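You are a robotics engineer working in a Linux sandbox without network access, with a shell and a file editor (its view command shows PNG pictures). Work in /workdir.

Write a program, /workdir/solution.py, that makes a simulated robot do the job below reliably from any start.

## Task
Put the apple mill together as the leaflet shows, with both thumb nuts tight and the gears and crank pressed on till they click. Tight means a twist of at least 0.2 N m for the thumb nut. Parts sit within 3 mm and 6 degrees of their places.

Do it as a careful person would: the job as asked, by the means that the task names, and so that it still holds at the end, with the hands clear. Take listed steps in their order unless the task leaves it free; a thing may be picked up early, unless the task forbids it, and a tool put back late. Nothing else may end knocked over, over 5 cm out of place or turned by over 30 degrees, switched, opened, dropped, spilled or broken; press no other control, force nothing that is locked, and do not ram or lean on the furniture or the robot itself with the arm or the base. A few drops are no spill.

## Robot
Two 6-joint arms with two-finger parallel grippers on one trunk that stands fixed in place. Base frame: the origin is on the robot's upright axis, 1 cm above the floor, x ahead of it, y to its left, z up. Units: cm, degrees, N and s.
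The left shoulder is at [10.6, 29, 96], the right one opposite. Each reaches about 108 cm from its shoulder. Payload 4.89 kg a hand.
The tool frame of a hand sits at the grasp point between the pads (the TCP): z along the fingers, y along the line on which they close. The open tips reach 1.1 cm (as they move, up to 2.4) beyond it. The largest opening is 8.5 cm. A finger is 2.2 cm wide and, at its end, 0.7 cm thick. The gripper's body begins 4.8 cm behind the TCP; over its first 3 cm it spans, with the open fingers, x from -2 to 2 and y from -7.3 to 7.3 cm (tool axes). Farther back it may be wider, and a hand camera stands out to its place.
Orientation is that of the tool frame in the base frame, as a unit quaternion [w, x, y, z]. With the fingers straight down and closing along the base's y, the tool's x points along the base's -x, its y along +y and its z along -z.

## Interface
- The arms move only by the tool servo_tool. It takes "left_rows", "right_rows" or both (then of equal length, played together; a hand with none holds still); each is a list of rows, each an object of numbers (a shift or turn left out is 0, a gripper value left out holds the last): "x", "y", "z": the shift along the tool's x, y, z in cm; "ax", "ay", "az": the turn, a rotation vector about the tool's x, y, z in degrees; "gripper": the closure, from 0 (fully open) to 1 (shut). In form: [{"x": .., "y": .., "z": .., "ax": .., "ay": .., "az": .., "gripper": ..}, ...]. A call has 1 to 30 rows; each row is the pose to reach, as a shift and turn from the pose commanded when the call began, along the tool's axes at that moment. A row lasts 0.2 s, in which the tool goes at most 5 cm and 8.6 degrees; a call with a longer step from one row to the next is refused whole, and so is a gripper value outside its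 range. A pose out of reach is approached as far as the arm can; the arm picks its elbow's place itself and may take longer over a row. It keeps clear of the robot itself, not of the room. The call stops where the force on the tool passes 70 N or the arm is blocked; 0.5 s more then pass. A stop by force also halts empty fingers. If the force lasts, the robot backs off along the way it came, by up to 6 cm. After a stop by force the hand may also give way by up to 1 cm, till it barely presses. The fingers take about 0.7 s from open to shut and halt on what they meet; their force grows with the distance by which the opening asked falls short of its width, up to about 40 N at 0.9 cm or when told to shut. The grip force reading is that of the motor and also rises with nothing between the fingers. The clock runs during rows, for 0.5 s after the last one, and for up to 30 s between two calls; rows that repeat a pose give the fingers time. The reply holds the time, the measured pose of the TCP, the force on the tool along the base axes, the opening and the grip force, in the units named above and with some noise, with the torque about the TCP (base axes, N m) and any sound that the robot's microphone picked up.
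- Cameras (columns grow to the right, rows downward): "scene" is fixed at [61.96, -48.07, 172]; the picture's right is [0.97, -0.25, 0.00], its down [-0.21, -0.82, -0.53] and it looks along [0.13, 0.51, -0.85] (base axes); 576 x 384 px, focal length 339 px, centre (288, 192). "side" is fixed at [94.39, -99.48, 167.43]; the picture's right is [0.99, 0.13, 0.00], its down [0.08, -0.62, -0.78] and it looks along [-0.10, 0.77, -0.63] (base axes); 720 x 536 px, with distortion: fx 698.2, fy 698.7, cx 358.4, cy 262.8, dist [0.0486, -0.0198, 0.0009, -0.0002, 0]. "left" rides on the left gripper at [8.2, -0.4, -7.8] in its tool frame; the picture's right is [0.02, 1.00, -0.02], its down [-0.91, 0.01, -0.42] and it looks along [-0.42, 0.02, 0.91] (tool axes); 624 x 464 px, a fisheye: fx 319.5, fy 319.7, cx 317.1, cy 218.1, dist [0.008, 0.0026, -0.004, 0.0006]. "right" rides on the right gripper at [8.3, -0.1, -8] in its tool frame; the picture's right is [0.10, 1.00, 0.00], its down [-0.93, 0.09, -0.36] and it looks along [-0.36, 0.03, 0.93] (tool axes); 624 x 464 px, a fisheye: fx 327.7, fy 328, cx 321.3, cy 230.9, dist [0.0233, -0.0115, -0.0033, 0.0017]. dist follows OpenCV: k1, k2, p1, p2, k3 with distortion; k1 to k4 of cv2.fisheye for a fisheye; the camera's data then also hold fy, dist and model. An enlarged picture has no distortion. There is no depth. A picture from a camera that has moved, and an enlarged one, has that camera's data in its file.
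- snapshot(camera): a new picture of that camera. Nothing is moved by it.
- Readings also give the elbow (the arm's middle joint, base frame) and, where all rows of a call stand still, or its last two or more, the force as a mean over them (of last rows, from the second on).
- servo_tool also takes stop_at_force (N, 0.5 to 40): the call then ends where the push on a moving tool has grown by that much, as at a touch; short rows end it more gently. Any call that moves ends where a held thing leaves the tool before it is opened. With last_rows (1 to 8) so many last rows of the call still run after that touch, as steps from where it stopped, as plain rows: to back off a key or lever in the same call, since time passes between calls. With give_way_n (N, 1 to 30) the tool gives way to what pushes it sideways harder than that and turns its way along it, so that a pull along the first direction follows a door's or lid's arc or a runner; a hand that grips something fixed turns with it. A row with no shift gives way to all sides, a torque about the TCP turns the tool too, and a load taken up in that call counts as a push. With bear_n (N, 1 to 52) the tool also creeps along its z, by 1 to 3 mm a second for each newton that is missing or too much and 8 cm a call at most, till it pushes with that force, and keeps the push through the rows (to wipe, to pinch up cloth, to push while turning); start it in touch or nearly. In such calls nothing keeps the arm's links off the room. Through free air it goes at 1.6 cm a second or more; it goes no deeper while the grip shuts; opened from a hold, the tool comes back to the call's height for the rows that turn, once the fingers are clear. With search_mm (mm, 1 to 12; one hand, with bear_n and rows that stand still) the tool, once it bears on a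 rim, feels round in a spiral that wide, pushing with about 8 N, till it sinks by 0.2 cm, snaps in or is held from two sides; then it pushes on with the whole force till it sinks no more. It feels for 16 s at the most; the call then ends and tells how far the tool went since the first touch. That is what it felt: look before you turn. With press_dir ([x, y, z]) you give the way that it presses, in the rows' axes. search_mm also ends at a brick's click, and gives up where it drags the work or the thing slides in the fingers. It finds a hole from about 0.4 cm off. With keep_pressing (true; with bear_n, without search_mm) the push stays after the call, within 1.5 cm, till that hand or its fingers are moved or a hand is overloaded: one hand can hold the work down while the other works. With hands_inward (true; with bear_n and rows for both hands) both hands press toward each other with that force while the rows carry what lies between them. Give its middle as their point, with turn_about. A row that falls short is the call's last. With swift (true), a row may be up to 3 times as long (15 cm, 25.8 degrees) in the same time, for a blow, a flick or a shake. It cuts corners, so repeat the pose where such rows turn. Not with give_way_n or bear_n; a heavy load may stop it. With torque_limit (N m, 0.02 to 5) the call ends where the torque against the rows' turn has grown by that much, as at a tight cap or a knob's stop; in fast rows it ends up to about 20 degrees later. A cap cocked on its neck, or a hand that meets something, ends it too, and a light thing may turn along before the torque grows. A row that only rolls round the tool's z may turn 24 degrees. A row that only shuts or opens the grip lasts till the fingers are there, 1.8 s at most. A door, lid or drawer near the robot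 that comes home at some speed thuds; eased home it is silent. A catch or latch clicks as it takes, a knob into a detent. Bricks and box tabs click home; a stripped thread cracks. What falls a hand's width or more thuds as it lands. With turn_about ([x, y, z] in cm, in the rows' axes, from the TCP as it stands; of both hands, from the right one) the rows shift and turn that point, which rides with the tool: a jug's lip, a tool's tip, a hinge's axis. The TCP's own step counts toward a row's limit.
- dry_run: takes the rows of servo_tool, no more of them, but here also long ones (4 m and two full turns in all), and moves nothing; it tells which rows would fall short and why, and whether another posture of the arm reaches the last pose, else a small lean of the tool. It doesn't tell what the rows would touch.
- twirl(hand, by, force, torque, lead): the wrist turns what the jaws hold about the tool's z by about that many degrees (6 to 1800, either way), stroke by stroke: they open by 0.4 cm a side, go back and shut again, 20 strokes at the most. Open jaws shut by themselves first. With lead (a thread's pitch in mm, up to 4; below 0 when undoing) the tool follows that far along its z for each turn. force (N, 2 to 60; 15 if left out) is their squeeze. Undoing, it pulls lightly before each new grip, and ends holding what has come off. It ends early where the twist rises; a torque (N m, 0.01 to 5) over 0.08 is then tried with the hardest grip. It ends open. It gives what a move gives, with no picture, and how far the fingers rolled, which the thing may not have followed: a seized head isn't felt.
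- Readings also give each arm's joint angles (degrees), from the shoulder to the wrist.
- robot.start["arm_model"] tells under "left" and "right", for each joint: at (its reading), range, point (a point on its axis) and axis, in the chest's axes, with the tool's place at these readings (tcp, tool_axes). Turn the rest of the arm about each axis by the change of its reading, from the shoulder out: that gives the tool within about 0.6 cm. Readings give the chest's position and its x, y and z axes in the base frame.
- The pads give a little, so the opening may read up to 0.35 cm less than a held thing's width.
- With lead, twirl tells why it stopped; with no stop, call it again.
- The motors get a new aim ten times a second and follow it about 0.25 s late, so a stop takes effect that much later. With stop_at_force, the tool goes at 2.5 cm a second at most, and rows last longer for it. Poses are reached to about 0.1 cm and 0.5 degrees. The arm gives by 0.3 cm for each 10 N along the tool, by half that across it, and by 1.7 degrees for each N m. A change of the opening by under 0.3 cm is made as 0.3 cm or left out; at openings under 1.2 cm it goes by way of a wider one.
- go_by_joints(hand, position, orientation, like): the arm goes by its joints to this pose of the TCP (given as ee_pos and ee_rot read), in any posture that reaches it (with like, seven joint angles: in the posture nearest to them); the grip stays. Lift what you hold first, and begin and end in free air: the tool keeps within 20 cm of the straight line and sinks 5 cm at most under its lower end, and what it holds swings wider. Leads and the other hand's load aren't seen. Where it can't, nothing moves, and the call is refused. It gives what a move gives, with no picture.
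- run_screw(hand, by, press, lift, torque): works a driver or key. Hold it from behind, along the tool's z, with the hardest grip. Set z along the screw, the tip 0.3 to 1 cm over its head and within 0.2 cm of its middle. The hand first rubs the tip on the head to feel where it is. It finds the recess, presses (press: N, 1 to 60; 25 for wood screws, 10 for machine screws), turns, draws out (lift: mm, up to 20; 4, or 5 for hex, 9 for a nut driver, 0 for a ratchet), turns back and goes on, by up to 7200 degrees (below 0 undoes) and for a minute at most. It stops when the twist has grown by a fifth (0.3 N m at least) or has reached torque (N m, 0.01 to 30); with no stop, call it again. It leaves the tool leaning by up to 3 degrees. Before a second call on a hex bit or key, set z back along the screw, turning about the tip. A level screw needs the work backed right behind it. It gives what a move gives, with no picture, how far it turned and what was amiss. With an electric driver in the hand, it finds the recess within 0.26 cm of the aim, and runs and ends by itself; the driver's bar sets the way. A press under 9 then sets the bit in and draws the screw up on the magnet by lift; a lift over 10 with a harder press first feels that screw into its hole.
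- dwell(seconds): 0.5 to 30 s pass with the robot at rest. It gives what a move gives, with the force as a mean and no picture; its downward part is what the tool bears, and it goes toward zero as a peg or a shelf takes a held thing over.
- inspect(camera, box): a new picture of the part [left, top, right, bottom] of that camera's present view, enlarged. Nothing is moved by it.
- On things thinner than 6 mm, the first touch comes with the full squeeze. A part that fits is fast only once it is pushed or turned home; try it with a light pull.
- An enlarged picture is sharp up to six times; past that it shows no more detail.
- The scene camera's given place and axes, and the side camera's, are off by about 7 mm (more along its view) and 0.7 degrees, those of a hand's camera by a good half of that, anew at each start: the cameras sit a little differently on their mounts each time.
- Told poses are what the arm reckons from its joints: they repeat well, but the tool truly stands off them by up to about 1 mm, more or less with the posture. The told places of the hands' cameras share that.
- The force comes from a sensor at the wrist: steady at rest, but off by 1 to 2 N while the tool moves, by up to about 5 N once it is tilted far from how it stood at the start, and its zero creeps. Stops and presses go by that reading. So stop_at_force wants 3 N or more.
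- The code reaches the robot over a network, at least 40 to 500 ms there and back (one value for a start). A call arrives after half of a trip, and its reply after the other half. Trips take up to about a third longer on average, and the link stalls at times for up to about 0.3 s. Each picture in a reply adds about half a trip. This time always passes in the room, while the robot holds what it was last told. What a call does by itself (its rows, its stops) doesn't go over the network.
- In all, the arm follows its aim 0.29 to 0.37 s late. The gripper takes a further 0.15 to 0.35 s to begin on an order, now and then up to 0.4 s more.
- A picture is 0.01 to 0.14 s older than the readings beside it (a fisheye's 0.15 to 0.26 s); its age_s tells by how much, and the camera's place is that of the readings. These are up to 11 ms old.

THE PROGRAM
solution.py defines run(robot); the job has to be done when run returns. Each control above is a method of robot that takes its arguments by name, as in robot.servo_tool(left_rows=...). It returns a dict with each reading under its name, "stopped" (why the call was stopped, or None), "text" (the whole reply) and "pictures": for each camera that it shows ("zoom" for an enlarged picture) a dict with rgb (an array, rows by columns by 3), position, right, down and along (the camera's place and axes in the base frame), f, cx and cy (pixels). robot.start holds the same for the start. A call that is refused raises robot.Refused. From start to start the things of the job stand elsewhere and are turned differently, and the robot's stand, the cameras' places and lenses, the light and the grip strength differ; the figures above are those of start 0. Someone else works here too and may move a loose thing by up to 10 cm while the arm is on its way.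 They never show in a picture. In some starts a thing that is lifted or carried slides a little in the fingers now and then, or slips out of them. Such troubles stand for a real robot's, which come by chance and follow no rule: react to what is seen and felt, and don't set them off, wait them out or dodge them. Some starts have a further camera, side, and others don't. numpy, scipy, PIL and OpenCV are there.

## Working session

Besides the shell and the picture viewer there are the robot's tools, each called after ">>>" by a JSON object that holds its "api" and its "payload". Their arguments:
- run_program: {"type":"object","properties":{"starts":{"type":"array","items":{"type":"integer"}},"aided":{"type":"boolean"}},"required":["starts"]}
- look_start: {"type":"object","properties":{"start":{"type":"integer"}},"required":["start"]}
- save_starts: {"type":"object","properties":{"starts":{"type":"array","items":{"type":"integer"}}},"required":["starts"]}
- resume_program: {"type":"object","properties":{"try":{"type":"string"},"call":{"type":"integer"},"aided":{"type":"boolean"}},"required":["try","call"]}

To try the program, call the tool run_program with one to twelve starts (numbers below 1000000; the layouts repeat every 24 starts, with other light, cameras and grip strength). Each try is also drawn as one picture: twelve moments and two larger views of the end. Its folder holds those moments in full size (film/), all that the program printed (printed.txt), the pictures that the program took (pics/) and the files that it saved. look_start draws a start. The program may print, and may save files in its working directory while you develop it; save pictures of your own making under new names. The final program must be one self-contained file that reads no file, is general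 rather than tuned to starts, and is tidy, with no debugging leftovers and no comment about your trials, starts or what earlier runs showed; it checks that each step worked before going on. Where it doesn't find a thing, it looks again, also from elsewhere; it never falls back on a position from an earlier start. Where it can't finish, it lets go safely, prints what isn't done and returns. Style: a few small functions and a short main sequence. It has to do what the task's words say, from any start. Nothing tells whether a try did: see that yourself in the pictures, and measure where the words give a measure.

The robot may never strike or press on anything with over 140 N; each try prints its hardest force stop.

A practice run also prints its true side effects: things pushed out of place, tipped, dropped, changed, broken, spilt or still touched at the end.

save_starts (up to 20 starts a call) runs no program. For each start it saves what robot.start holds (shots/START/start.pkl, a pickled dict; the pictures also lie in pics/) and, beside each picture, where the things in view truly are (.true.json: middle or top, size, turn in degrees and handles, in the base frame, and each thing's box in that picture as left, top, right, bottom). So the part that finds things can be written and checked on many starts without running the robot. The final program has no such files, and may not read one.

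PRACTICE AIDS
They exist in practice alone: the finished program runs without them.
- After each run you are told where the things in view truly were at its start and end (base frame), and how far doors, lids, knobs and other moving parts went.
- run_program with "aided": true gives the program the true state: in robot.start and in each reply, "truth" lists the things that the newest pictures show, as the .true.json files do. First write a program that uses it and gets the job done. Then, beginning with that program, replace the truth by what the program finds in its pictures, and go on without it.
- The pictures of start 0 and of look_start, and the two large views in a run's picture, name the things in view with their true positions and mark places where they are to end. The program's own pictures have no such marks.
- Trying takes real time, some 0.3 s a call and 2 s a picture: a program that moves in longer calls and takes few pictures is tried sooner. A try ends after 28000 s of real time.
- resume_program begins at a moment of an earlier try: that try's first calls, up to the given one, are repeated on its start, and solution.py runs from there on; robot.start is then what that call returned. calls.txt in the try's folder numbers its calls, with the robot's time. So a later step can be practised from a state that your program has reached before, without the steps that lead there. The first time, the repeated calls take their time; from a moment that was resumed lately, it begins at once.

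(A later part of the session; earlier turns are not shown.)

```bash
cd /workdir && cat src/h_plan.py; cat dev/only_frame.py
```

```text
# ---------------------------------------------------------------- choosing arms, grips and places

BACK, PLAY, RELEASE = 9.0, 1.6, 0.8
STOPOVER, STALLED = 7.0, 20.0  # The costs of putting a part down on its way, and of a grip that got the frame stuck.

# One arm takes a part at `start` and brings it to `end`; `direct` is False if that is only a stopover.
Plan = namedtuple("Plan", "cost arm part grip start end direct")
NO_PLAN = Plan(np.inf, *[None] * 6)

# Poses that will do for a part, the way by which it leaves them, the hands that may be used,
# how far it is turned on there, and whether it takes a firm grip.
Goal = namedtuple("Goal", "poses way hands twist firm", defaults=[3 * UP, HANDS, 0, False])

# The room that the mill takes up while it is built, and the room that the hands need round it.
MILL = Kind("mill", Shape([box(span(11), (-12, 9.5), (0, 1.8)), box(span(8.2), (-11, 8), (1.8, 16.7)),
                           box(span(3.5), (8, 9.65), span(0.6, AXLE_HEIGHT))]))
BASE = Shape(MILL.shape.solids[:1])
BALL = Shape(lathe((-5.5, 4), (-3, 6), (3, 6), (5.5, 4)))
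WORKROOM = Shape([box(span(13), (-14, 11.5), (0, 20)), box(span(10), (-26, 19), (5, 20))])


class Holds:
    """The ways for an arm to hold a part at a goal; the fingers open by `play` there."""

    def __init__(self, bench, arm, part, goal, play=PLAY):
        self.bench, self.arm, self.part, self.way, self.play, self.judged = bench, arm, part, goal.way, play, {}
        self.poses = (np.array(goal.poses)[:, None] @ part.kind.alike).reshape(-1, 4, 4)
        tools = self.poses @ np.array([grip.pose for grip in part.kind.grips])[:, None]
        lean = np.degrees(np.arccos(np.clip(-tools[..., 2, 2], -1, 1)))
        costs = np.where((lean < (3 if goal.twist else 72)) & (arm.side in goal.hands), (lean / 30) ** 2, np.inf)
        onward = [tools @ turn("z", angle) for angle in range(0, goal.twist + 1, 20)]
        costs += np.max([strain(arm.side, T) for T in (tools @ shift(z=-BACK), shift(*goal.way) @ tools, *onward)], 0)
        costs[[goal.firm and grip.rough for grip in part.kind.grips]] = np.inf
        self.bounds = dict(zip(part.kind.grips, costs))

    def crowding(self, grip, P):
        """How near the hand comes to other things there: 0 if far, infinite if it might touch."""
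        T, wide, least = P @ grip.pose, grip.width + self.play, 1.0
        if gap(self.arm.housing, T, self.part.shape, P) < 0.5:
            return np.inf
        out = shift(*self.way) @ T
        held = [T, shift(*self.way / 3) @ T, out] + [raised(self.arm.side, out, out[2, 3] + rise) for rise in (4, 8)]
        stations = [(T @ shift(z=-back), wide) for back in (0, 2, 5, BACK)] + [(U, grip.width) for U in held if U is not None]
        for U, opening in stations:
            least = min(least, self.bench.room(self.arm, U, opening, self.part, alone=True))
            if least < 0.15:
                return np.inf
        rolls = posture(self.arm.side, np.array([U for U, _ in stations]))[:, 5]
        return 4 * (1 - least) ** 2 if np.ptp(rolls) < 90 else np.inf

    def best(self, grip):
        """The cost and the part's pose for the best use of one grip."""
        if grip not in self.judged:
            best, bounds = (np.inf, None), self.bounds[grip]
            for p in np.argsort(bounds):
                if bounds[p] >= best[0] - 0.2:
                    break
                best = min(best, (bounds[p] + self.crowding(grip, self.poses[p]), self.poses[p]), key=first)
            self.judged[grip] = best
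        return self.judged[grip]


def best_carry(takes, puts):
    """The best hand and grip with which to both take a part and put it down."""
    best = NO_PLAN
    options = [(take.bounds[grip].min() + put.bounds[grip].min() + grip.cost, grip, take, put)
               for take, put in zip(takes, puts) for grip in take.bounds]
    for bound, grip, take, put in sorted(options, key=first):
        if bound >= best.cost - 0.2:
            break
        cost, start = take.best(grip)
        if cost < best.cost:
            more, end = put.best(grip)
            best = min(best, Plan(cost + more + grip.cost, take.arm, take.part, grip, start, end, True), key=first)
    return best


def free_spots(bench, part, middle, keep_out=(), room=2.0, falls=False):
    """Poses on the table, near `middle` and away from the edge first, where the part has room round it."""
    grid = np.mgrid[48:105:3, -75:76:3].reshape(2, -1).T
    stances = [T for T in part.kind.stances + part.kind.falls * falls if apply(T, part.shape.corners)[:, 2].min() < 0.2]
    random, others, used = np.random.default_rng(0), [*bench.besides(part), *keep_out], set()
    edginess = norm(bench.inland(np.c_[grid, np.zeros(len(grid))]), axis=1)
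    for x, y in grid[np.argsort(norm(grid - middle, axis=1) + 3 * edginess)]:
        if any(math.dist((x, y), place) < 5 for place in used):
            continue
        site = shift(x, y, bench.table) @ turn("z", random.uniform(0, 60))
        for T in (site @ turn("z", yaw) @ S for S in stances for yaw in np.arange(0, part.kind.period(S), 60)):
            if on_table(bench.tabletop, apply(T, part.shape.corners), 3) \
                    and all(gap(part.shape, T, *other, room) >= room for other in others):
                used.add((x, y))
                yield T


def both_hands(bench, part, goal, play=PLAY):
    return [Holds(bench, arm, part, goal, play) for arm in bench.arms]


def can_hold(hands, most=np.inf):
    return any(holds.best(grip)[0] < most for holds in hands for grip in holds.bounds)


def can_take(bench, part):
    return can_hold(both_hands(bench, part, Goal([part.pose])), 9)


def plan_carry(bench, part, goal):
    """Brings the part to the goal, or else to the first of one or two stopovers on the table."""
    takes, puts = both_hands(bench, part, Goal([part.pose])), both_hands(bench, part, goal, RELEASE)
    best, reached, leading = best_carry(takes, puts), [], []
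    spots = free_spots(bench, part, (68, 0.3 * goal.poses[0][1, 3]), falls=part.has_fallen())
    for count, spot in zip(range(200 * (can_hold(takes) and can_hold(puts))), spots):
        if best.cost < STOPOVER + 2 + count / 6:
            break
        there = both_hands(bench, part, Goal([spot]))
        leg, onward = best_carry(takes, there)._replace(direct=False), best_carry(there, puts).cost
        best = min(best, leg._replace(cost=leg.cost + STOPOVER + onward), key=first)
        reached.append((leg.cost, there, leg))
        leading.append((onward, there))
    for (cost, here, leg), (onward, there) in itertools.product(sorted(reached, key=first)[:40], sorted(leading, key=first)[:10]):
        cost += 2 * STOPOVER + onward
        if cost < best.cost - STOPOVER:
            best = min(best, leg._replace(cost=cost + best_carry(here, there).cost), key=first)
    return best


def plan_aside(bench, part, keep_out):
    """Brings the part elsewhere on the table, with as much room round it as can be had."""
    plan = NO_PLAN
    for room in (8, 4, 2, 1.2):
        spots = list(itertools.islice(free_spots(bench, part, (70, part.pose[1, 3]), keep_out, room), 30))
        plan = min(plan, plan_carry(bench, part, Goal(spots)) if spots else NO_PLAN, key=first)
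        if plan.cost < STOPOVER:
            break
    return plan


def rear_arm(bench, F):
    """The arm on the side to which the frame turns its back."""
    return bench.arms[int(F[1, 1] < 0)]


def plan_prop(bench, F, x, alone=False):
    """A pose for the shut fingers 1 cm behind the back wall, under the shaft at x."""
    arm, tips, options = rear_arm(bench, F), box(span(PAD / 2), span(0.75), span(0, tip_reach(0))).low, []
    for swing, lean, roll in itertools.product(range(-60, 61, 10), (50, 35, 65), range(0, 360, 30)):
        T = turn("z", swing) @ turn("x", -lean) @ DOWN @ turn("z", roll)
        ends = apply(T, tips)
        T = F @ shift(x - ends[:, 0].mean(), WALL + 1.9 - ends[:, 1].min(), 7.5 - ends[:, 2].mean()) @ T
        options.append((strain(arm.side, T) + (swing / 30) ** 2 + 0.3 * (roll % 90 > 0), T))
    return next((T for cost, T in sorted(options, key=first) if cost < 9
                 and all(bench.room(arm, U, 0, alone=alone) > 0.9 for U in (T, T @ shift(z=-4)))), None)


class Ways:
    """The best ways for the frame over the table, from where it stands to each pose of a grid.

    A way costs by its length, by how near it passes things, and by the loose parts that must be moved out of it."""

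    def __init__(self, bench, stays=None):
        frame, middle = bench.frame, shift(*BASE.middle[:2])
        grid = np.array([[[shift(x, y)] for y in range(-56, 57, 2)] for x in range(-44, 15, 2)])
        grid = grid @ frame.pose @ middle @ turns("z", 48) @ inv(middle)
        self.poses, nodes = grid.reshape(-1, 4, 4), np.arange(grid.size // 16).reshape(grid.shape[:3])
        self.start = abs(self.poses - frame.pose).sum((1, 2)).argmin()
        self.things = [thing for thing in bench.things if thing is not frame]
        self.room = np.array([self.gaps([(thing.shape, thing.pose)]) - 2 * (thing.kind is LEAFLET) for thing in self.things])
        self.blocked = self.room < np.minimum(1.8, self.room[:, [self.start]] - 0.3)
        self.reach = reach(self.spread(circle(WALL, 4))).max(1)
        barred = (self.reach > max(92, self.reach[self.start] + 2)) | ~on_table(bench.tabletop, self.spread([BASE.middle]), 8)
        toll = 0.08 + 0.04 * np.clip(3.5 - self.room, 0, 2).sum(0) + 1e3 * barred
        clearing = np.array([1.5 + t.shape.radius / 5 if t.kind in MOVABLE and t is not stays else 1e3 for t in self.things])
        a = nodes[1:-1, 1:-1].ravel()
        steps = [(x, y, 0) for x in (-1, 0, 1) for y in (-1, 0, 1) if x or y] + [(0, 0, s) for s in SIDES]
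        ends = [np.roll(nodes, step, (0, 1, 2))[1:-1, 1:-1].ravel() for step in steps]
        costs = [norm(step) * toll[b] + clearing @ (self.blocked[:, b] > self.blocked[:, a]) for step, b in zip(steps, ends)]
        graph = csr_matrix((np.concatenate(costs), (np.tile(a, len(steps)), np.concatenate(ends))), (nodes.size,) * 2)
        self.costs, self.before = csgraph.dijkstra(graph, indices=self.start, return_predecessors=True, limit=100)
        self.costs[~on_table(bench.tabletop, self.spread(BASE.corners), 0)] = np.inf

    def spread(self, points):
        """Where these points of the frame are at each pose."""
        return points @ self.poses[:, :3, :3].transpose(0, 2, 1) + self.poses[:, None, :3, 3]

    def gaps(self, things):
        """At each pose, the distance from the frame's outline to the nearest of the (shape, pose) things."""
        points = np.vstack([apply(T, shape.skin) for shape, T in things])
        points = np.unique((2 * points[points[:, 2] < self.poses[0, 2, 3] + 15, :2]).round() @ (0.5, 0.5j))
        middles, back = np.complex64([self.spread([BASE.middle])[:, 0, :2] @ (1, 1j), self.poses[:, :2, 0] @ (1, -1j)])
        least = np.full(len(middles), np.inf, np.float32)
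        for point in np.complex64(points):
            local = (point - middles) * back
            least = np.minimum(least, np.maximum(abs(local.real) - 11, abs(local.imag) - 10.75))
        return least

    def best(self, costs):
        """With these costs for the poses added, the ways from the best on: cost, poses and the parts that lie in it."""
        costs = costs + self.costs
        while np.isfinite(costs.min()):
            cost, nodes = costs.min(), [costs.argmin()]
            change = self.poses - self.poses[nodes[0]]
            log('way to', self.poses[nodes[0]][:3, 3], round(heading(self.poses[nodes[0]])), round(costs.min(), 1))  #dbg
            costs[(norm(change[:, :2, 3], axis=1) < 2.5) & (norm(change[:, :2, 0], axis=1) < 0.2)] = np.inf
            while nodes[-1] != self.start:
                nodes.append(self.before[nodes[-1]])
            yield cost, self.poses[nodes[::-1]], list(itertools.compress(self.things, self.blocked[:, nodes].any(1)))


def plan_shove(bench, way):
    """The hand and grip that bring the frame farthest along its way, and over how many poses."""
    takes = both_hands(bench, bench.frame, Goal([bench.frame.pose]))
    for most, count in itertools.product((STALLED, np.inf), range(len(way), 1, -1)):
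        puts = both_hands(bench, bench.frame, Goal([way[count - 1]]))
        for holds in puts:
            for grip, bounds in holds.bounds.items():
                bounds += strain(holds.arm.side, way[:count] @ grip.pose).max()
        plan = best_carry(takes, puts)
        if plan.cost < most:
            return plan, count
    raise Trouble("neither hand can move the frame")


def workplaces(bench):
    """Ways to poses of the frame at which one arm can work at its front and the other at its back."""
    ways = Ways(bench)
    outward, across = -ways.poses[:, 0, 1], abs(ways.poses[:, 1, 3])
    costs = (np.maximum([ways.reach - 77, across - 20, 20 * outward, *(5 - ways.room) * ~ways.blocked], 0) ** 2).sum(0) / 16
    costs[ways.start] -= 2
    costs[(ways.reach > 84.5) | (outward > 0.3) | (outward < -0.6)] = np.inf
    return ways.best(costs)


def rollers(F):
    """The kinds of roller and the x of their shafts; the hand has room for the second only if it is the near one."""
    return [(LONG_ROLLER, AXLE), (SHORT_ROLLER, -AXLE)][::1 if F[0, 0] > 0 else -1]


def plan_workplace(bench):
    """The way to the best workplace at which the whole job can be done, and the parts that have to be moved first."""
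    frame, loose = bench.frame, bench.loose()
    bare, parts = bench.imagine(loose), [thing for thing in bench.things if thing.kind.grips]
    empty, best = bare.imagine([frame]), (np.inf, None, None)
    for cost, way, blockers in workplaces(bench):
        if cost >= best[0]:
            break
        place = way[-1]
        then = bench.imagine([part for part in parts if part.kind is not rollers(place)[1][0]], [Thing(MILL, place)])
        if any(plan_prop(then, place, s * AXLE, alone=True) is None for s in SIDES):
            continue
        last = then.imagine([], [Thing(HOPPER, place @ shift(z=HOPPER_HEIGHT))])
        blockers += [part for part in parts
                     if part not in [frame, *blockers] and not can_take(last if part.kind is GUARD else then, part)]
        log('  blockers', [(part.kind.name, can_take(bare, part)) for part in blockers])  #dbg
        if all(part in loose and can_take(empty, part) for part in blockers):
            detour = 0 if all(can_take(bare, part) for part in blockers) else 12
            best = min(best, (cost + detour, way, blockers), key=first)
    if best[1] is None:
        raise Trouble("there is no place to work on the frame")
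    return best[1:]
import traceback
def run(robot):
    try:
        bench = Bench(robot)
        persist(bench, stand_frame); clear_hands(bench); checkpoint(bench, 'stood')
    except Exception: log(traceback.format_exc()); print(traceback.format_exc()[-600:])
    dump()
```

```bash
cd /workdir && cat dev/dbg.py | head -80; cat dev/lg.sh dev/ctx.sh; ls runs/039_start144
```

```text
import time, pickle
np.set_printoptions(suppress=True, linewidth=200, precision=2)
LOG = open('log.txt', 'w')
T0 = time.time()
SHOTS = []
CALLS = [0]
def log(*a): print(f'{time.time() - T0:5.0f}', *a, file=LOG, flush=True)
def trace(arm, tool, aim, arguments):
    CALLS[0] += 1
    rows = arguments.get(arm.side + '_rows', [])
    err = numbers(inv(aim) @ arm.pose) if aim is not None else ''
    extra = {k: v for k, v in arguments.items() if not k.endswith('_rows')}
    log(f'  #{CALLS[0]}', arm.side[0], tool if tool != 'servo_tool' else '', len(rows), extra or '', 'at', arm.pose[:3, 3], 'err', err, 'F', arm.force, 'M', re.search(arm.side + r'_torque: (.*)', arm.text)[1].replace(',', ''), 'w', arm.opening, arm.stopped or '')
    for l in arm.text.split('\n'):
        if l.strip() and not l.startswith(('left_', 'right_', 'clock', 'chest')) and 'joints allow' not in l: log('       >', l)
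def keep(arm, picture, reply):
    CALLS[0] += 1
    SHOTS.append(dict(side=arm.side, pic=dict(picture, rgb=cv2.imencode('.png', np.asarray(picture['rgb']))[1]), pose=arm.pose, opening=arm.opening, correction=arm.correction, mount=arm.mount, truth=reply.get('truth'), call=CALLS[0]))
    log(f'  #{CALLS[0]}', arm.side[0], 'shot', len(SHOTS) - 1)
def dump(): pickle.dump(SHOTS, open('shots.pkl', 'wb'))
FITS = []
def drawn(views, thing, found, others): FITS.append(dict(shot=len(SHOTS) - 1, name=thing.kind.name, expected=thing.pose, pose=found.pose, score=found.score))
STATES = {}
def checkpoint(bench, tag):
    STATES[CALLS[0]] = dict(tag=tag, things=[(t.kind.name, t.pose, t.seat, (t.held, t.grip and t.kind.grips.index(t.grip))) for t in bench.things], table=bench.table, tabletop=bench.tabletop,
        arms=[dict(mounts=a.mounts[:], correction=a.correction, aim=a.aim, load=a.load and bench.things.index(a.load)) for a in bench.arms])
    log('checkpoint', CALLS[0], tag)
def dump(): pickle.dump(SHOTS, open('shots.pkl', 'wb')); pickle.dump(dict(states=STATES, fits=FITS), open('states.pkl', 'wb'))
def kinds(): return {k.name: k for k in globals().values() if isinstance(k, Kind)}
def restore(bench, state):
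    K = kinds(); bench.things = []
    for name, T, seat, grip in state['things']:
        t = Thing(K[name], T); t.seat = seat; bench.things.append(t)
        if isinstance(grip, tuple) and grip[1] is not None: t.held, t.grip = grip[0], t.kind.grips[grip[1]]
    bench.table, bench.tabletop, bench.frame = state['table'], state.get('tabletop', shift(84.2, 29, 73.15) @ turn('z', 14.9)), bench.all(FRAME)[0]
    for a, s in zip(bench.arms, state['arms']):
        a.mounts, a.correction, a.load = s['mounts'][:], s['correction'], None if s['load'] is None else bench.things[s['load']]
        a.mount = motion(trim_mean(a.mounts, 0.25))
STATE = None
class Proxy:
    def __init__(s, robot): s.robot = robot; s.start = robot.dwell(seconds=0.5); CALLS[0] += 1
    def __getattr__(s, name): return getattr(s.robot, name)
def resumed(robot):
    b = Bench(Proxy(robot)); restore(b, STATE); return b
CANDS = {}

def logged(thing, views, found, others):
    log('    fit', thing.kind.name, round(found.score, 2), found.count, numbers(inv(thing.pose) @ found.pose)); drawn(views, thing, found, others); return found
#!/bin/bash
# lg.sh run : compact log
f=$(ls -d /workdir/runs/$1*/log.txt | head -1)
grep -v -e "> stopped" -e " shot " $f | sed -e 's/the force on the tool changed by as much as was asked.*/TOUCH/' -e 's/ (\(left\|right\) hand)//' -e "s/{'stop_at_force': \([0-9.]*\)}/sf\1/" -e 's/  */ /g' -e 's/\[ /[/g' -e 's/ \]/]/g' -e 's/-0\.\([] ]\)/0\1/g' -e 's/\([[ -]\)0\./\1./g' | cut -c1-${2:-220}
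#!/bin/bash
# ctx.sh run pattern before after [nth] [width]: log round a match, without survey moves
/workdir/dev/lg.sh $1 400 | grep -v -E "#[0-9]+ [lr] [0-9]+ at .* w 8\.[45]" | sed -E 's/ err \[[^]]*\]//; s/ M \[[^]]*\]//; s/, .press_dir.: \[[^]]*\]//' | python3 -c "
import sys,re
L=sys.stdin.read().split('\n');I=[i for i,l in enumerate(L) if re.search('''$2''',l)];i=I[${5:-0}]
print('\n'.join(l.strip()[:${6:-130}] for l in L[max(0,i-$3):i+$4+1]))"
calls.txt
film
film.png
log.txt
pics
printed.txt
shots.pkl
solution.py
states.pkl
```

```bash
cd /workdir && for r in runs/03[3-9]_*; do f=$(ls $r/log* 2>/dev/null | head -1); [ -n "$f" ] && { echo "== $r"; grep -a "stop_at_force': 40\|f40\| 40}" $f | cut -c1-200; }; done | head -120
```

```text
== runs/033_start58
  313   #68 r  30 {'stop_at_force': 40} at [77.77 -4.01 87.83] err [-0.25 -0.11  0.31  0.82 -0.17  1.51] F [ -2.5  -8.4 -14.7] M [0.24 0.03 -0.8] w 1.81 
  320   #69 r  30 {'stop_at_force': 40} at [80.42 -4.25 87.96] err [-0.33 -0.11  0.18 -0.06 -0.26  2.33] F [  6.8  -1.2 -16.4] M [-0.14 -0.12 -1.31] w 2.07 
  325   #70 r  20 {'stop_at_force': 40} at [73.8  -2.35 88.24] err [-0.43 -0.17 -0.1   0.17 -0.72  2.6 ] F [  9.3  -3.6 -12.5] M [-0.11 -0.12 -1.5] w 2.0 
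  352   #83 l  7 {'stop_at_force': 40} at [72.78 -2.38 87.81] err [-0.22 -0.11  0.32  0.75 -0.57  1.75] F [  7.3  -0.4 -20.2] M [-0.27 -0.12 -1.07] w 1.81 
== runs/033_start72
  320   #69 l  30 {'stop_at_force': 40} at [75.03  8.1  86.19] err [ 0.    0.04  0.11 -1.32  0.08 -0.01] F [  0.2  -0.3 -22.5] M [0.49 1.03 0.03] w 1.79 
  327   #70 l  30 {'stop_at_force': 40} at [71.01 11.48 86.36] err [-0.04 -0.   -0.06 -0.06 -0.08 -0.09] F [  0.4   0.4 -23.7] M [1.29 0.56 0.01] w 1.79 
  329   #71 l  3 {'stop_at_force': 40} at [70.01 12.41 86.32] err [-0.02 -0.07 -0.02 -0.06 -0.08 -0.09] F [  0.7   0.3 -23.7] M [1.29 0.59 0.02] w 1.79 
== runs/033_start73
  454   #128 r  30 {'stop_at_force': 40} at [ 80.9  -16.06  87.32] err [-0.14 -0.1  -0.03  0.99 -0.19  0.28] F [  2.3  -2.8 -12.1] M [-0.38 0.25 -0.24] w 1.79 
  462   #129 r  30 {'stop_at_force': 40} at [77.55 -2.72 87.27] err [-0.11 -0.1   0.02  0.86 -0.05  0.05] F [ 0.7 -3.5 -9.9] M [-0.32 0.29 -0.07] w 1.79 
  467   #130 r  16 {'stop_at_force': 40} at [77.51  5.29 87.27] err [-0.07 -0.1   0.    0.75 -0.04  0.06] F [ 0.1 -4.7 -9.5] M [-0.25 0.14 -0.05] w 1.79 
  521   #154 r  30 {'stop_at_force': 40} at [77.92 -9.3  87.12] err [ 0.05  0.11 -0.09  0.11  0.19 -0.31] F [ -1.5   2.5 -12.7] M [-0.13 -0.13 0.22] w 1.79 
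  527   #155 r  25 {'stop_at_force': 40} at [ 72.15 -18.85  87.42] err [-0.19  0.11 -0.39 -0.28 -0.22  0.5 ] F [ 3.7  2.8 -7.7] M [-0.11 -0.1 -0.2] w 1.79 
== runs/033_start75
== runs/033_start76
  301   #67 l  30 {'stop_at_force': 40} at [67.4  21.24 87.05] err [-0.07 -0.02 -0.3  -0.21 -0.11 -0.31] F [  0.2  -0.8 -20.9] M [0.24 1.34 -0.01] w 1.8 
  308   #68 l  28 {'stop_at_force': 40} at [68.33 23.74 87.04] err [-0.05 -0.   -0.29 -0.07 -0.03 -0.41] F [  0.5  -0.9 -20.4] M [1.27 0.71 0.0] w 1.8 
== runs/033_start79
  265   #55 r  30 {'stop_at_force': 40} at [ 78.46 -31.8   87.95] err [-0.44  0.06  0.17  0.03 -0.76  2.98] F [ 11.1  -4.5 -12.2] M [-0.13 -0.13 -1.64] w 1.83 
  272   #56 r  30 {'stop_at_force': 40} at [ 76.6  -29.49  88.45] err [-0.68 -0.51 -0.32  0.03 -1.16  2.64] F [ 12.6 -13.7  -3.8] M [-0.12 -0.24 -1.48] w 1.79 
  273   #57 r  5 {'stop_at_force': 40} at [ 76.43 -28.37  88.14] err [-0.23 -0.   -0.01  0.04 -0.58  3.17] F [ 10.9   1.5 -10. ] M [-0.06 -0.25 -1.62] w 1.83 
== runs/034_start100
  423   #91 l  30 {'stop_at_force': 40} at [63.29 16.91 86.9 ] err [ 0.02 -0.03 -0.21 -0.13 -0.12 -0.23] F [ -0.1   1.  -18.6] M [-0.4 1.12 -0.02] w 1.81 
  431   #92 l  30 {'stop_at_force': 40} at [62.6  18.39 86.82] err [-0.04  0.05 -0.13  0.15 -0.38 -0.08] F [ -0.3  -0.5 -19.4] M [0.82 0.88 -0.04] w 1.81 
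  435   #93 l  19 {'stop_at_force': 40} at [68.39 21.87 86.87] err [-0.07  0.   -0.18 -0.2  -0.23 -0.39] F [  0.    0.7 -18. ] M [0.9 0.55 -0.03] w 1.81 
== runs/034_start101
  344   #55 r  30 {'stop_at_force': 40} at [ 73.8  -15.92  86.7 ] err [ 0.04  0.03 -0.    0.11 -0.19 -0.01] F [ -0.4   0.2 -17.7] M [-0.34 1.0 -0.01] w 1.81 
  350   #56 r  27 {'stop_at_force': 40} at [ 72.42 -21.27  86.83] err [-0.01  0.03 -0.13  0.02 -0.19  0.23] F [ -0.5  -0.3 -17.6] M [-0.91 0.49 -0.02] w 1.81 
== runs/034_start102
  383   #81 r  30 {'stop_at_force': 40} at [65.05 -5.31 86.47] err [ 0.01  0.   -0.02 -0.39 -0.05  0.19] F [  0.3  -0.3 -20.5] M [0.36 1.21 0.02] w 1.81 
  388   #82 r  22 {'stop_at_force': 40} at [68.01 -1.36 86.47] err [-0.06  0.04 -0.02 -0.21 -0.19  0.04] F [  0.2  -0.4 -19.6] M [1.16 0.49 0.01] w 1.81 
== runs/034_start103
  348   #55 r  30 {'stop_at_force': 40} at [ 78.   -31.52  87.98] err [-0.03 -0.1   0.02 -0.31  0.05 -0.09] F [  0.4   0.5 -10.8] M [-0.5 0.65 0.0] w 1.8 
  355   #56 r  30 {'stop_at_force': 40} at [ 75.96 -28.77  88.02] err [ 0.06 -0.03 -0.02 -0.05  0.11  0.03] F [  0.6   0.1 -11. ] M [-0.7 0.31 0.0] w 1.8 
  357   #57 r  5 {'stop_at_force': 40} at [ 76.05 -28.29  88.  ] err [ 0.05 -0.    0.   -0.17  0.12  0.01] F [  0.3   0.3 -11.1] M [-0.8 0.19 -0.01] w 1.8 
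== runs/034_start96
  392   #69 l  30 {'stop_at_force': 40} at [74.85  7.91 86.3 ] err [ 0.01  0.07 -0.06 -1.4  -0.17  0.2 ] F [ -0.2  -0.1 -18.2] M [0.54 0.7 0.04] w 1.82 
  398   #70 l  30 {'stop_at_force': 40} at [71.27 11.19 86.35] err [-0.    0.03 -0.11 -0.24 -0.16  0.34] F [ -1.4  -0.7 -18.6] M [1.21 0.2 -0.01] w 1.89 
  400   #71 l  4 {'stop_at_force': 40} at [69.93 12.45 86.43] err [ 0.03 -0.04 -0.19 -0.24 -0.16  0.34] F [ -0.2   0.1 -18.9] M [1.09 0.35 -0.02] w 1.89 
== runs/034_start97
  651   #167 r  30 {'stop_at_force': 40} at [ 80.37 -17.6   87.01] err [-0.19 -0.3   0.32  0.92 -0.25  0.93] F [  3.6  -4.7 -13.8] M [-0.36 0.27 -0.54] w 1.8 
  659   #168 r  30 {'stop_at_force': 40} at [77.61 -4.01 87.11] err [-0.15 -0.39  0.2   0.84 -0.    0.1 ] F [  0.   -6.5 -12.9] M [-0.58 -0.02 -0.24] w 1.8 
  665   #169 r  18 {'stop_at_force': 40} at [77.56  5.04 87.14] err [-0.1  -0.36  0.16  0.61 -0.1   0.26] F [  0.3  -7.5 -12.2] M [-0.44 -0.04 -0.31] w 1.8 
  722   #194 r  30 {'stop_at_force': 40} at [77.79 -9.6  87.13] err [ 0.12  0.18 -0.07  0.19  0.02 -0.54] F [ -1.8   4.2 -19.1] M [-0.26 -0.31 0.55] w 1.8 
  729   #195 r  25 {'stop_at_force': 40} at [ 72.04 -19.19  87.45] err [-0.15  0.16 -0.39 -0.11 -0.52  0.97] F [  3.9   3.7 -16.4] M [0.01 -0.35 -0.6] w 1.8 
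== runs/034_start98
  331   #54 l  28 {'stop_at_force': 40} at [78.71 -9.24 87.24] err [-0.07  0.12  0.32 -1.03  0.04 -0.45] F [  2.3   2.3 -14.7] M [0.55 0.18 0.17] w 1.8 
== runs/034_start99
== runs/035_start104
  367   #70 l  30 {'stop_at_force': 40} at [78.24  6.48 87.61] err [-0.05 -0.03 -0.04  0.28 -0.01  0.24] F [ -0.3  -0.1 -14.4] M [-0.31 1.07 0.02] w 1.82 
  374   #71 l  30 {'stop_at_force': 40} at [83.89 -0.42 87.55] err [ 0.02  0.02  0.01  0.18  0.24 -0.2 ] F [  0.3   0.5 -14.8] M [-1.23 0.15 -0.04] w 1.82 
  381   #72 l  30 {'stop_at_force': 40} at [77.41 -5.43 87.7 ] err [ 0.01 -0.07 -0.14  0.08  0.15  0.3 ] F [  1.1   1.8 -14.8] M [-1.36 -0.05 -0.09] w 1.82 
  384   #73 l  15 {'stop_at_force': 40} at [70.41 -6.37 87.65] err [ 0.01 -0.01 -0.08  0.08  0.15  0.3 ] F [  1.1   1.4 -15.2] M [-1.29 -0.08 -0.04] w 1.82 
== runs/035_start105
  318   #57 l  30 {'stop_at_force': 40} at [75.74 13.68 88.06] err [-0.13 -0.02 -0.08  0.53 -0.06  0.62] F [  1.5  -2.3 -14.8] M [-0.16 0.0 -0.46] w 1.96 
  321   #58 l  8 {'stop_at_force': 40} at [74.67 14.91 88.06] err [-0.11  0.01 -0.08  0.42  0.01  0.94] F [  2.1  -1.5 -14.3] M [-0.07 -0.03 -0.5] w 1.96 
  339   #69 l  3 {'stop_at_force': 40} at [75.29 14.47 87.52] err [-0.1   0.01  0.41  0.33 -0.33  0.63] F [  1.7  -1.9 -15.1] M [-0.28 -0.01 -0.43] w 1.79 
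== runs/035_start106
  336   #68 r  30 {'stop_at_force': 40} at [78.59 -5.36 87.83] err [-0.05  0.03  0.24  0.55  0.44  0.72] F [ 0.5 -1.3 -9.2] M [0.08 0.07 -0.3] w 1.81 
  343   #69 r  30 {'stop_at_force': 40} at [79.35 -4.92 88.14] err [-0.1  -0.1  -0.08  0.16  0.09  0.56] F [ 1.3 -2.4 -7.3] M [-0.11 -0.15 -0.23] w 1.81 
  348   #70 r  19 {'stop_at_force': 40} at [73.42 -2.22 88.15] err [-0.06 -0.   -0.09  0.16  0.22  0.71] F [ 2.  -1.2 -6.6] M [0.01 -0.12 -0.37] w 1.81 
== runs/035_start107
  333   #59 l  30 {'stop_at_force': 40} at [71.91 -6.36 85.63] err [-0.14  0.02  0.63  0.57 -0.38  1.46] F [  2.6  -3.8 -22.8] M [-0.07 0.0 -0.82] w 1.95 
  335   #60 l  9 {'stop_at_force': 40} at [70.85 -7.17 85.6 ] err [-0.11  0.02  0.66  0.03 -0.25  1.5 ] F [  4.6  -2.8 -22.6] M [-0.12 0.03 -0.83] w 1.95 
  356   #71 l  30 {'stop_at_force': 40} at [70.01 -2.55 85.63] err [-0.12  0.06  0.62  0.33 -0.26  1.3 ] F [  4.2  -1.2 -20.7] M [0.06 0.06 -0.77] w 1.89 
  358   #72 l  2 {'stop_at_force': 40} at [70.5  -2.63 85.64] err [-0.11  0.03  0.61  0.13  0.1   1.13] F [  3.4  -1.3 -20.5] M [-0.05 -0.26 -0.88] w 1.89 
== runs/035_start80
  410   #96 l  30 {'stop_at_force': 40} at [73.45 11.78 87.05] err [-0.11  0.01  0.35  0.19  0.2   1.38] F [  1.3  -1.2 -17.2] M [-0.48 -0.34 -0.58] w 1.79 
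  417   #97 l  30 {'stop_at_force': 40} at [69.12  7.87 87.39] err [-0.19 -0.09  0.02  0.18 -0.71  1.92] F [ 2.3 -4.1 -8.8] M [-0.36 -0.56 -1.06] w 1.79 
  422   #98 l  20 {'stop_at_force': 40} at [70.65  9.46 87.54] err [-0.17 -0.   -0.12 -0.03 -0.06  2.44] F [ 5.8 -0.7 -5.3] M [0.05 -0.06 -1.58] w 1.95 
== runs/035_start81
  411   #83 l  30 {'stop_at_force': 40} at [77.63 21.61 87.66] err [-0.15 -0.03  0.3   0.13 -0.15 -1.48] F [  1.6   2.7 -15.7] M [0.21 -0.07 0.94] w 1.79 
  416   #84 l  17 {'stop_at_force': 40} at [75.   24.44 87.77] err [-0.   -0.29  0.19  0.39 -0.32 -0.1 ] F [  4.3  -5.3 -11. ] M [-0.19 -0.05 0.17] w 1.79 
== runs/035_start82
  588   #149 r  30 {'stop_at_force': 40} at [65.98 -6.53 87.82] err [-0.13  0.    0.31  0.16 -0.28 -1.27] F [  1.2   1.9 -16.4] M [0.21 0.02 0.8] w 1.83 
  595   #150 r  30 {'stop_at_force': 40} at [70.36 -5.49 87.87] err [ 0.01 -0.02  0.26  0.26  0.24 -0.67] F [ -1.1  -1.9 -12.5] M [-0.07 0.09 0.31] w 1.8 
  599   #151 r  15 {'stop_at_force': 40} at [73.05 -2.52 87.93] err [-0.08  0.01  0.2   0.21  0.05 -1.45] F [ 3.3  0.8 -9.7] M [-0.33 0.39 0.81] w 1.89 
== runs/035_start83
  442   #100 l  30 {'stop_at_force': 40} at [71.91 -6.33 86.21] err [-0.05 -0.01  0.06  0.71 -0.02 -0.04] F [ -0.7  -0.3 -16.8] M [-0.69 0.52 0.04] w 1.8 
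  446   #101 l  12 {'stop_at_force': 40} at [71.55 -7.59 86.31] err [-0.09 -0.   -0.04  0.45 -0.43  0.15] F [  1.2  -0.4 -16.6] M [-0.45 0.49 -0.13] w 1.8 
== runs/036_start120
  501   #94 l  30 {'stop_at_force': 40} at [75.83  7.02 86.44] err [-0.24 -0.04 -0.19  0.77 -0.61  1.22] F [  3.6  -2.2 -15.2] M [-0.27 0.39 -0.63] w 1.81 
  506   #95 l  13 {'stop_at_force': 40} at [73.09  9.82 86.55] err [-0.26 -0.16 -0.3   0.52 -0.72  1.47] F [  5.1  -4.3 -14.4] M [-0.4 0.25 -0.81] w 1.81 
== runs/036_start121
  601   #131 r  30 {'stop_at_force': 40} at [ 80.87 -16.03  87.24] err [-0.05 -0.08  0.02  0.2   0.26 -0.13] F [ -0.1   0.8 -13.1] M [-0.86 0.21 0.0] w 1.8 
  611   #132 r  30 {'stop_at_force': 40} at [77.52 -2.66 87.15] err [-0.   -0.04  0.1   0.2   0.26 -0.13] F [  0.3   0.5 -13. ] M [-0.83 0.27 0.01] w 1.8 
  617   #133 r  16 {'stop_at_force': 40} at [77.53  5.29 87.17] err [-0.03 -0.09  0.09  0.2   0.26 -0.13] F [ -0.2   0.2 -12.6] M [-0.79 0.22 0.02] w 1.8 
  684   #157 r  30 {'stop_at_force': 40} at [77.71 -9.44 87.02] err [-0.01 -0.04  0.05  0.14  0.15  0.11] F [ -0.2   0.7 -13. ] M [-0.88 0.18 0.03] w 1.8 
  691   #158 r  25 {'stop_at_force': 40} at [ 71.74 -18.93  87.07] err [-0.04 -0.03  0.    0.14  0.15  0.11] F [  0.3   0.7 -12.9] M [-0.87 0.25 0.03] w 1.8 
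== runs/036_start122
  328   #54 l  28 {'stop_at_force': 40} at [78.53 -9.34 87.51] err [-0.02  0.01 -0.03 -0.15  0.05  0.05] F [ 0.3 -0.4 -8.9] M [0.66 0.12 0.03] w 1.79 
== runs/036_start123
== runs/036_start124
  367   #67 l  30 {'stop_at_force': 40} at [70.58 14.72 86.39] err [-0.44 -0.21  0.26  0.17 -0.88  2.92] F [  5.  -11.7 -15.4] M [0.0 -0.2 -1.77] w 2.2 
  370   #68 l  10 {'stop_at_force': 40} at [70.39 15.37 86.27] err [-0.19 -0.13  0.38  0.37 -0.53  2.75] F [  6.4  -4.8 -18.9] M [0.03 -0.24 -1.61] w 2.52 
  391   #79 l  10 {'stop_at_force': 40} at [69.8  13.94 86.2 ] err [-0.13 -0.03  0.53  0.57 -0.37  2.32] F [  5.   -3.9 -18.5] M [0.29 0.09 -1.12] w 1.96 
  412   #90 l  7 {'stop_at_force': 40} at [70.26 15.08 86.22] err [-0.17 -0.21  0.37  0.85 -0.16  2.74] F [  5.3  -8.4 -17. ] M [-0.14 -0.06 -1.28] w 1.83 
== runs/036_start125
  352   #55 r  30 {'stop_at_force': 40} at [ 73.64 -15.94  86.08] err [ 0.22 -0.01  0.56  0.43  1.06 -2.04] F [ -1.7   5.8 -19.8] M [0.18 0.36 1.11] w 1.88 
  361   #56 r  30 {'stop_at_force': 40} at [ 72.27 -21.5   86.16] err [-0.3  -0.11  0.47  0.39 -0.77  1.81] F [  2.8  -8.3 -16.2] M [-0.25 -0.06 -1.08] w 2.0 
  363   #57 r  4 {'stop_at_force': 40} at [ 72.51 -21.53  86.13] err [-0.2  -0.12  0.5   0.11 -0.65  2.17] F [  3.3  -5.1 -19.4] M [-0.61 -0.39 -1.16] w 2.08 
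  386   #68 r  15 {'stop_at_force': 40} at [ 71.9  -20.38  86.11] err [-0.17 -0.03  0.51  0.7  -0.77  1.81] F [  4.8  -1.6 -21.5] M [-0.63 -0.25 -0.9] w 1.92 
== runs/037_start126
  379   #81 r  30 {'stop_at_force': 40} at [ 67.11 -10.7   86.66] err [-0.17  0.06 -0.2   0.68 -0.2   0.73] F [  1.4  -2.6 -19. ] M [-0.31 0.42 -0.47] w 1.81 
  387   #82 r  28 {'stop_at_force': 40} at [ 68.31 -12.15  87.03] err [-0.22  0.05 -0.57 -0.12 -0.38  2.15] F [  4.8  -1.5 -11.9] M [-0.09 -0.06 -1.25] w 1.81 
== runs/037_start127
  306   #55 r  30 {'stop_at_force': 40} at [ 78.18 -31.33  88.05] err [-0.    0.05 -0.01 -0.1  -0.27  0.13] F [  0.6   0.4 -12. ] M [-0.39 0.72 0.03] w 1.8 
  315   #56 r  30 {'stop_at_force': 40} at [ 76.07 -28.68  88.07] err [ 0.02 -0.02 -0.02 -0.04  0.31  0.1 ] F [  0.5  -0.9 -12.1] M [-0.6 0.29 -0.01] w 1.8 
  317   #57 r  5 {'stop_at_force': 40} at [ 76.19 -28.13  88.01] err [-0.    0.09  0.04 -0.09  0.09 -0.03] F [  0.   -0.3 -12. ] M [-0.68 0.14 -0.01] w 1.8 
== runs/037_start128
  374   #70 l  30 {'stop_at_force': 40} at [78.61  6.93 86.98] err [ 0.15  0.11  0.59 -0.03  0.38 -1.16] F [ -0.2   3.5 -19.6] M [-0.17 0.07 0.68] w 1.79 
  383   #71 l  30 {'stop_at_force': 40} at [83.69 -0.36 87.22] err [-0.12  0.01  0.43  0.39 -0.33  2.18] F [  3.2  -0.9 -13.7] M [0.0 -0.46 -0.99] w 1.82 
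  393   #72 l  30 {'stop_at_force': 40} at [78.03 -4.85 87.52] err [-0.32  0.05  0.17  0.46 -0.49  1.56] F [  5.7   2.6 -10.9] M [-0.02 -0.31 -0.95] w 1.79 
  399   #73 l  16 {'stop_at_force': 40} at [70.68 -6.33 87.54] err [-0.27 -0.09  0.14  0.71 -0.58  1.64] F [ 7.4 -0.3 -9.1] M [0.23 -0.13 -1.13] w 1.79 
== runs/037_start129
  498   #103 l  30 {'stop_at_force': 40} at [73.33 16.25 87.61] err [-0.2   0.04  0.37  0.08 -0.75  1.62] F [  0.7  -3.2 -18.6] M [0.05 -0.27 -0.82] w 1.8 
  501   #104 l  8 {'stop_at_force': 40} at [74.7  14.83 87.75] err [-0.15 -0.02  0.23 -0.02 -0.66  1.59] F [  2.9  -2.1 -14.2] M [-0.04 -0.25 -0.84] w 1.8 
== runs/037_start130
```

```bash
cd /workdir && for r in runs/037_start13[01] runs/037_start146 runs/038* runs/039*; do echo "== $r"; grep -a "stop_at_force': 40" $r/log.txt | sed -e "s/{'stop_at_force': 40}//" -e 's/  */ /g' | cut -c1-170; done; dev/ctx.sh 039_start144 "sf40" 6 22 0 190
```

```text
== runs/037_start130
 358 #68 r 30 at [77.48 -7.41 88.49] err [-0.92 -2.02 -0.34 1.78 -0.81 9.22] F [ 0.5 -10.3 -11.2] M [0.07 0.26 -1.0] w 1.84 stopped in row 28 (right hand): the force on t
 382 #79 r 30 at [77. -7.06 88.14] err [-0.22 -1.97 0.04 2.68 -0.49 40.81] F [-3.5 -8.9 -8.1] M [0.0 0.15 -0.78] w 1.8 stopped in row 9 (right hand): the force on the too
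 432 #90 r 30 at [75.88 -5.73 88.07] err [ 4.52 -0.15 0.1 3.12 -0.05 56.53] F [-5.4 -8.1 -6.9] M [0.01 0.02 -0.98] w 1.84 stopped in row 9 (right hand): the force on the 
 456 #101 r 30 at [75.44 -5.52 88.15] err [ 3.52 -0.81 0.01 2.23 -0.31 51.57] F [ -2.9 -11.4 -8.4] M [-0.06 -0.01 -1.05] w 1.88 stopped in row 11 (right hand): the force 
 478 #112 r 30 at [75.26 -4.83 88.12] err [ 3.52 -0.3 0.06 2.29 -0.48 49.46] F [ -0.8 -10.4 -11.8] M [-0.06 0.05 -1.16] w 1.96 stopped in row 13 (right hand): the force o
 599 #157 l 30 at [78.52 -5.3 87.9 ] err [-0.05 0.01 0.48 1.05 0.05 2.41] F [ 5.1 2.1 -15.3] M [-0.34 -0.02 -1.38] w 2.04 
 606 #158 l 28 at [74.03 -4.44 89.5 ] err [-1.97 -2.69 -0.66 3.07 -2.61 5.23] F [ 6. -4.6 -9.4] M [0.03 -0.23 -1.41] w 2.48 stopped in row 27 (left hand): the force on th
 733 #206 l 24 at [74.32 -2.78 88.29] err [-0.33 -0.32 -0.13 0.35 -0.55 3.18] F [12.2 -9.6 -6.7] M [-0.31 -0.45 -1.73] w 2.4 
 757 #217 l 19 at [74.58 -1.71 88.38] err [-0.43 -0.32 -0.25 0.71 -1.15 3.03] F [13.2 -6.9 -7. ] M [-0.21 -0.28 -1.57] w 2.28 
 780 #228 l 11 at [72.86 -2.75 88.55] err [-0.45 -0.6 -0.46 1.47 -1.19 2.59] F [ 13.7 -13.7 -5.4] M [-0.68 -0.38 -1.44] w 2.16 
 805 #239 l 12 at [73.49 -2.76 89. ] err [-0.63 -1.12 -0.87 2.74 -2.28 2.6 ] F [ 19.7 -26.3 2.7] M [-1.07 -0.57 -1.18] w 2.04 
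 827 #250 l 9 at [73.25 -2.78 89.14] err [-0.66 -0.95 -1.02 2.81 -2.14 2.28] F [ 20.1 -26. 3. ] M [-1.39 -0.62 -1.1] w 1.92 
 951 #300 r 17 at [71.31 -3.89 88.48] err [ 1.42 -1.86 0.19 -0.26 -1.37 11.5 ] F [ 8.5 -7. -11.2] M [-0.08 0.06 -1.01] w 1.96 stopped in row 12 (right hand): the force on
 974 #311 r 10 at [73.56 -3.44 88.49] err [-0.59 -0.66 -0.27 0.46 -0.96 2.37] F [ 15. -16.9 -6.2] M [-0.57 -0.21 -1.08] w 1.88 
 1003 #323 l 13 at [73.37 12.8 88.04] err [ 0.38 0.56 0.11 -1.18 1.07 2.3 ] F [-14.7 15.1 -5.4] M [0.26 0.1 -1.31] w 1.88 
== runs/037_start131
 325 #59 l 30 at [72.18 -6.53 86.26] err [-0.15 0.05 0.07 -0.1 0.01 0.92] F [ 1.4 -1.4 -13.3] M [-0.44 -0.26 -0.61] w 1.8 
 329 #60 l 11 at [71.65 -7.53 86.32] err [-0.17 0.1 0.01 0.01 -0.5 0.51] F [ 4.1 -1.3 -8.9] M [0.25 0.13 -0.46] w 1.8 
== runs/037_start146
 295 #54 l 28 at [78.69 -9.37 87.08] err [-0.04 0.04 0.46 -0.32 0.31 -0.58] F [ 1.9 2.6 -19.4] M [-0.08 0.35 0.28] w 1.79 
== runs/038_start130
 136 #71 r 30 at [77.46 -7.5 88.45] err [-0.98 -2.08 -0.3 1.88 -0.87 9.48] F [ 0.1 -10.1 -10.9] M [-0.06 0.15 -1.1] w 1.92 stopped in row 28 (right hand): the force on th
 170 #84 l 30 at [85.96 7.71 88.16] err [0.26 0.29 0.09 0.65 0.19 2.29] F [ -5.4 14.2 -10.1] M [0.2 0.0 -1.28] w 1.92 
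 177 #85 l 30 at [75.07 12.85 88.58] err [-0.65 0.86 0.13 -2.08 -0.74 -2.77] F [13.6 19.2 -2.8] M [0.1 -0.14 1.6] w 2.16 
 179 #86 l 4 at [73.08 13.04 88.79] err [-0.75 1.05 -0.05 -2.19 -0.96 -2.74] F [11.2 24.8 0.2] M [0.13 -0.14 1.49] w 2.4 
 205 #97 l 16 at [73.26 -2.51 88.69] err [-0.33 -0.28 -0.6 1.72 -1.23 1.95] F [ 10.1 -5.1 -12.3] M [-0.88 -0.43 -1.04] w 1.84 
== runs/039_start144
 354 #69 l 30 at [75.05 8.19 86.25] err [-0.08 0.06 -0.02 0.1 0.2 -0.99] F [-1.4 1. -2.4] M [0.18 0.05 0.66] w 2.33 
 360 #70 l 30 at [75.94 10.59 86.41] err [-4.34 -2.58 -0.17 0.18 0.06 -2.14] F [-0.7 0. -0.3] M [0.1 0.05 0.39] w 2.47 stopped in row 21 (left hand): the force on the too
 471 #115 l 30 at [71.28 13.51 86.32] err [-0.14 -0.05 0.06 0.5 -0.14 -1.05] F [ 4.1 1.1 -7.9] M [0.02 0.05 0.56] w 1.97 
 474 #116 l 9 at [69. 13.65 86.33] err [-0.11 -0.04 0.05 0.55 -0.16 -1.08] F [ 3.4 1.2 -4.9] M [-0.11 -0.16 0.66] w 2.04 
== runs/039_start145
 523 #131 r 30 at [ 80.95 -16.22 87.22] err [-0.19 -0.26 0.11 1.28 0.03 1.08] F [ 4.4 -4.1 -20.7] M [-0.18 0.52 -0.61] w 1.79 
 531 #132 r 30 at [77.53 -3.35 87.31] err [-0.12 -0.25 -0. 1.23 0.49 0.27] F [ -0.7 -4.9 -21.2] M [-0.68 -0.29 -0.26] w 1.79 
 537 #133 r 17 at [77.49 5.21 87.3 ] err [-0.07 -0.2 -0.01 0.99 0.51 0.19] F [ 1.5 -4.8 -20.3] M [-0.28 0.48 -0.22] w 1.79 
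 596 #157 r 30 at [77.77 -9.9 86.54] err [ 0.16 0.19 0.54 -0.02 0.16 -0.67] F [ -1.5 5.6 -19. ] M [0.16 -0.54 0.31] w 1.79 
 602 #158 r 24 at [ 71.95 -19.02 86.75] err [-0.04 0.12 0.33 -0.04 -0.88 0.83] F [ 2.5 2.4 -19.6] M [-0.05 -0.91 -0.35] w 1.79 
== runs/039_start147
== runs/039_start148
 459 #111 l 30 at [70.73 14.77 86.3 ] err [-0.09 0. 0.28 0.18 -0.21 0.57] F [ 1. -2.1 -17.6] M [0.01 -0.05 -0.46] w 1.8 
 462 #112 l 11 at [70.24 15.5 86.35] err [-0.06 -0.04 0.23 0.12 -0.53 0.99] F [ 2.3 -1. -16.3] M [-0.05 -0.11 -0.55] w 1.88 
== runs/039_start149
 579 #127 l 30 at [69.25 -3.96 86.04] err [-0.39 0.19 0.57 -0.34 -0.22 -2.82] F [ 4.9 5.7 -18.7] M [0.23 -0.24 1.43] w 2.2 
 587 #128 l 26 at [69.07 -4.17 86.31] err [-0.43 0.33 0.31 -0.35 -0.53 -3.58] F [ 11.3 5.8 -12. ] M [0.04 -0.22 1.9] w 2.6 
== runs/039_start150
 823 #184 r 30 at [64.66 -7.26 86.46] err [-0.07 0.02 0. 1.63 -0.18 0.09] F [ 0.6 0.7 -25.4] M [0.35 1.55 0.04] w 1.81 
 833 #185 r 30 at [58.58 -4.02 86.66] err [-0.06 0.06 -0.2 0.05 -0.27 -0.07] F [ 0.3 0.6 -26.2] M [-0.33 1.68 0.0] w 1.81 
 842 #186 r 30 at [ 64.12 -10.49 86.63] err [-0.09 -0.01 -0.16 0.14 -0.18 0.24] F [ 0.9 0.6 -26.6] M [-1.52 0.97 0.02] w 1.81 
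 846 #187 r 10 at [ 66.92 -12.43 86.71] err [-0.14 -0.04 -0.24 0.13 -0.26 0.37] F [ 0.4 1. -26.7] M [-1.73 0.48 0.0] w 1.81 
338 #63 l 20 at [76.15 10.46 94.49] F [-.1 .1 -.3] w 3.48
340 fit frame .74 966 [-.03 -.03 -.06 .08 .02 -.04]
341 #65 l 3 at [76.11 10.45 90.42] F [. -.1 .1] w 3.48
343 #66 l 12 sf6 at [76.11 10.49 85.36] F [.3 .1 .] w 3.48
345 #67 l 1 at [76.16 10.48 85.41] F [2.1 .6 .2] w 1.8
346 #68 l 2 at [76.19 10.52 85.63] F [.7 .2 -14.6] w 1.8
354 #69 l 30 sf40 at [75.05 8.19 86.25] F [-1.4 1. -2.4] w 2.33
360 #70 l 30 sf40 at [75.94 10.59 86.41] F [-.7 . -.3] w 2.47 stopped in row 21: the force on the tool passed its limit at 70 N (the readings are from after the stop); the commanded pose is 
360 > stops so far: 1, the hardest at 70 N
362 #71 l 5 at [75.93 10.58 86.38] F [-6. 1.5 18.1] w 2.45
362 > stops so far: 1, the hardest at 70 N
364 #72 l 1 at [75.98 10.54 86.27] F [-1. .1 -.1] w 2.59
364 > stops so far: 1, the hardest at 70 N
365 #73 l 5 at [75.95 10.56 94.36] F [-.3 .1 -.8] w 2.57
365 > stops so far: 1, the hardest at 70 N
367 fit frame .09 998 [.07 .1 -.01 -.01 -.01 .81]
367 fit frame .08 993 [-.48 .07 -.02 .23 .11 -.83]
367 TROUBLE the frame is not where it was
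371 #75 l 28 at [40.38 68.2 112.99] F [.3 .2 -.6] w 2.57
371 > stops so far: 1, the hardest at 70 N
374 > stops so far: 1, the hardest at 70 N
378 > stops so far: 1, the hardest at 70 N
382 > stops so far: 1, the hardest at 70 N
387 > stops so far: 1, the hardest at 70 N
391 > stops so far: 1, the hardest at 70 N
394 > stops so far: 1, the hardest at 70 N
399 > stops so far: 1, the hardest at 70 N
403 > stops so far: 1, the hardest at 70 N
409 > stops so far: 1, the hardest at 70 N
```

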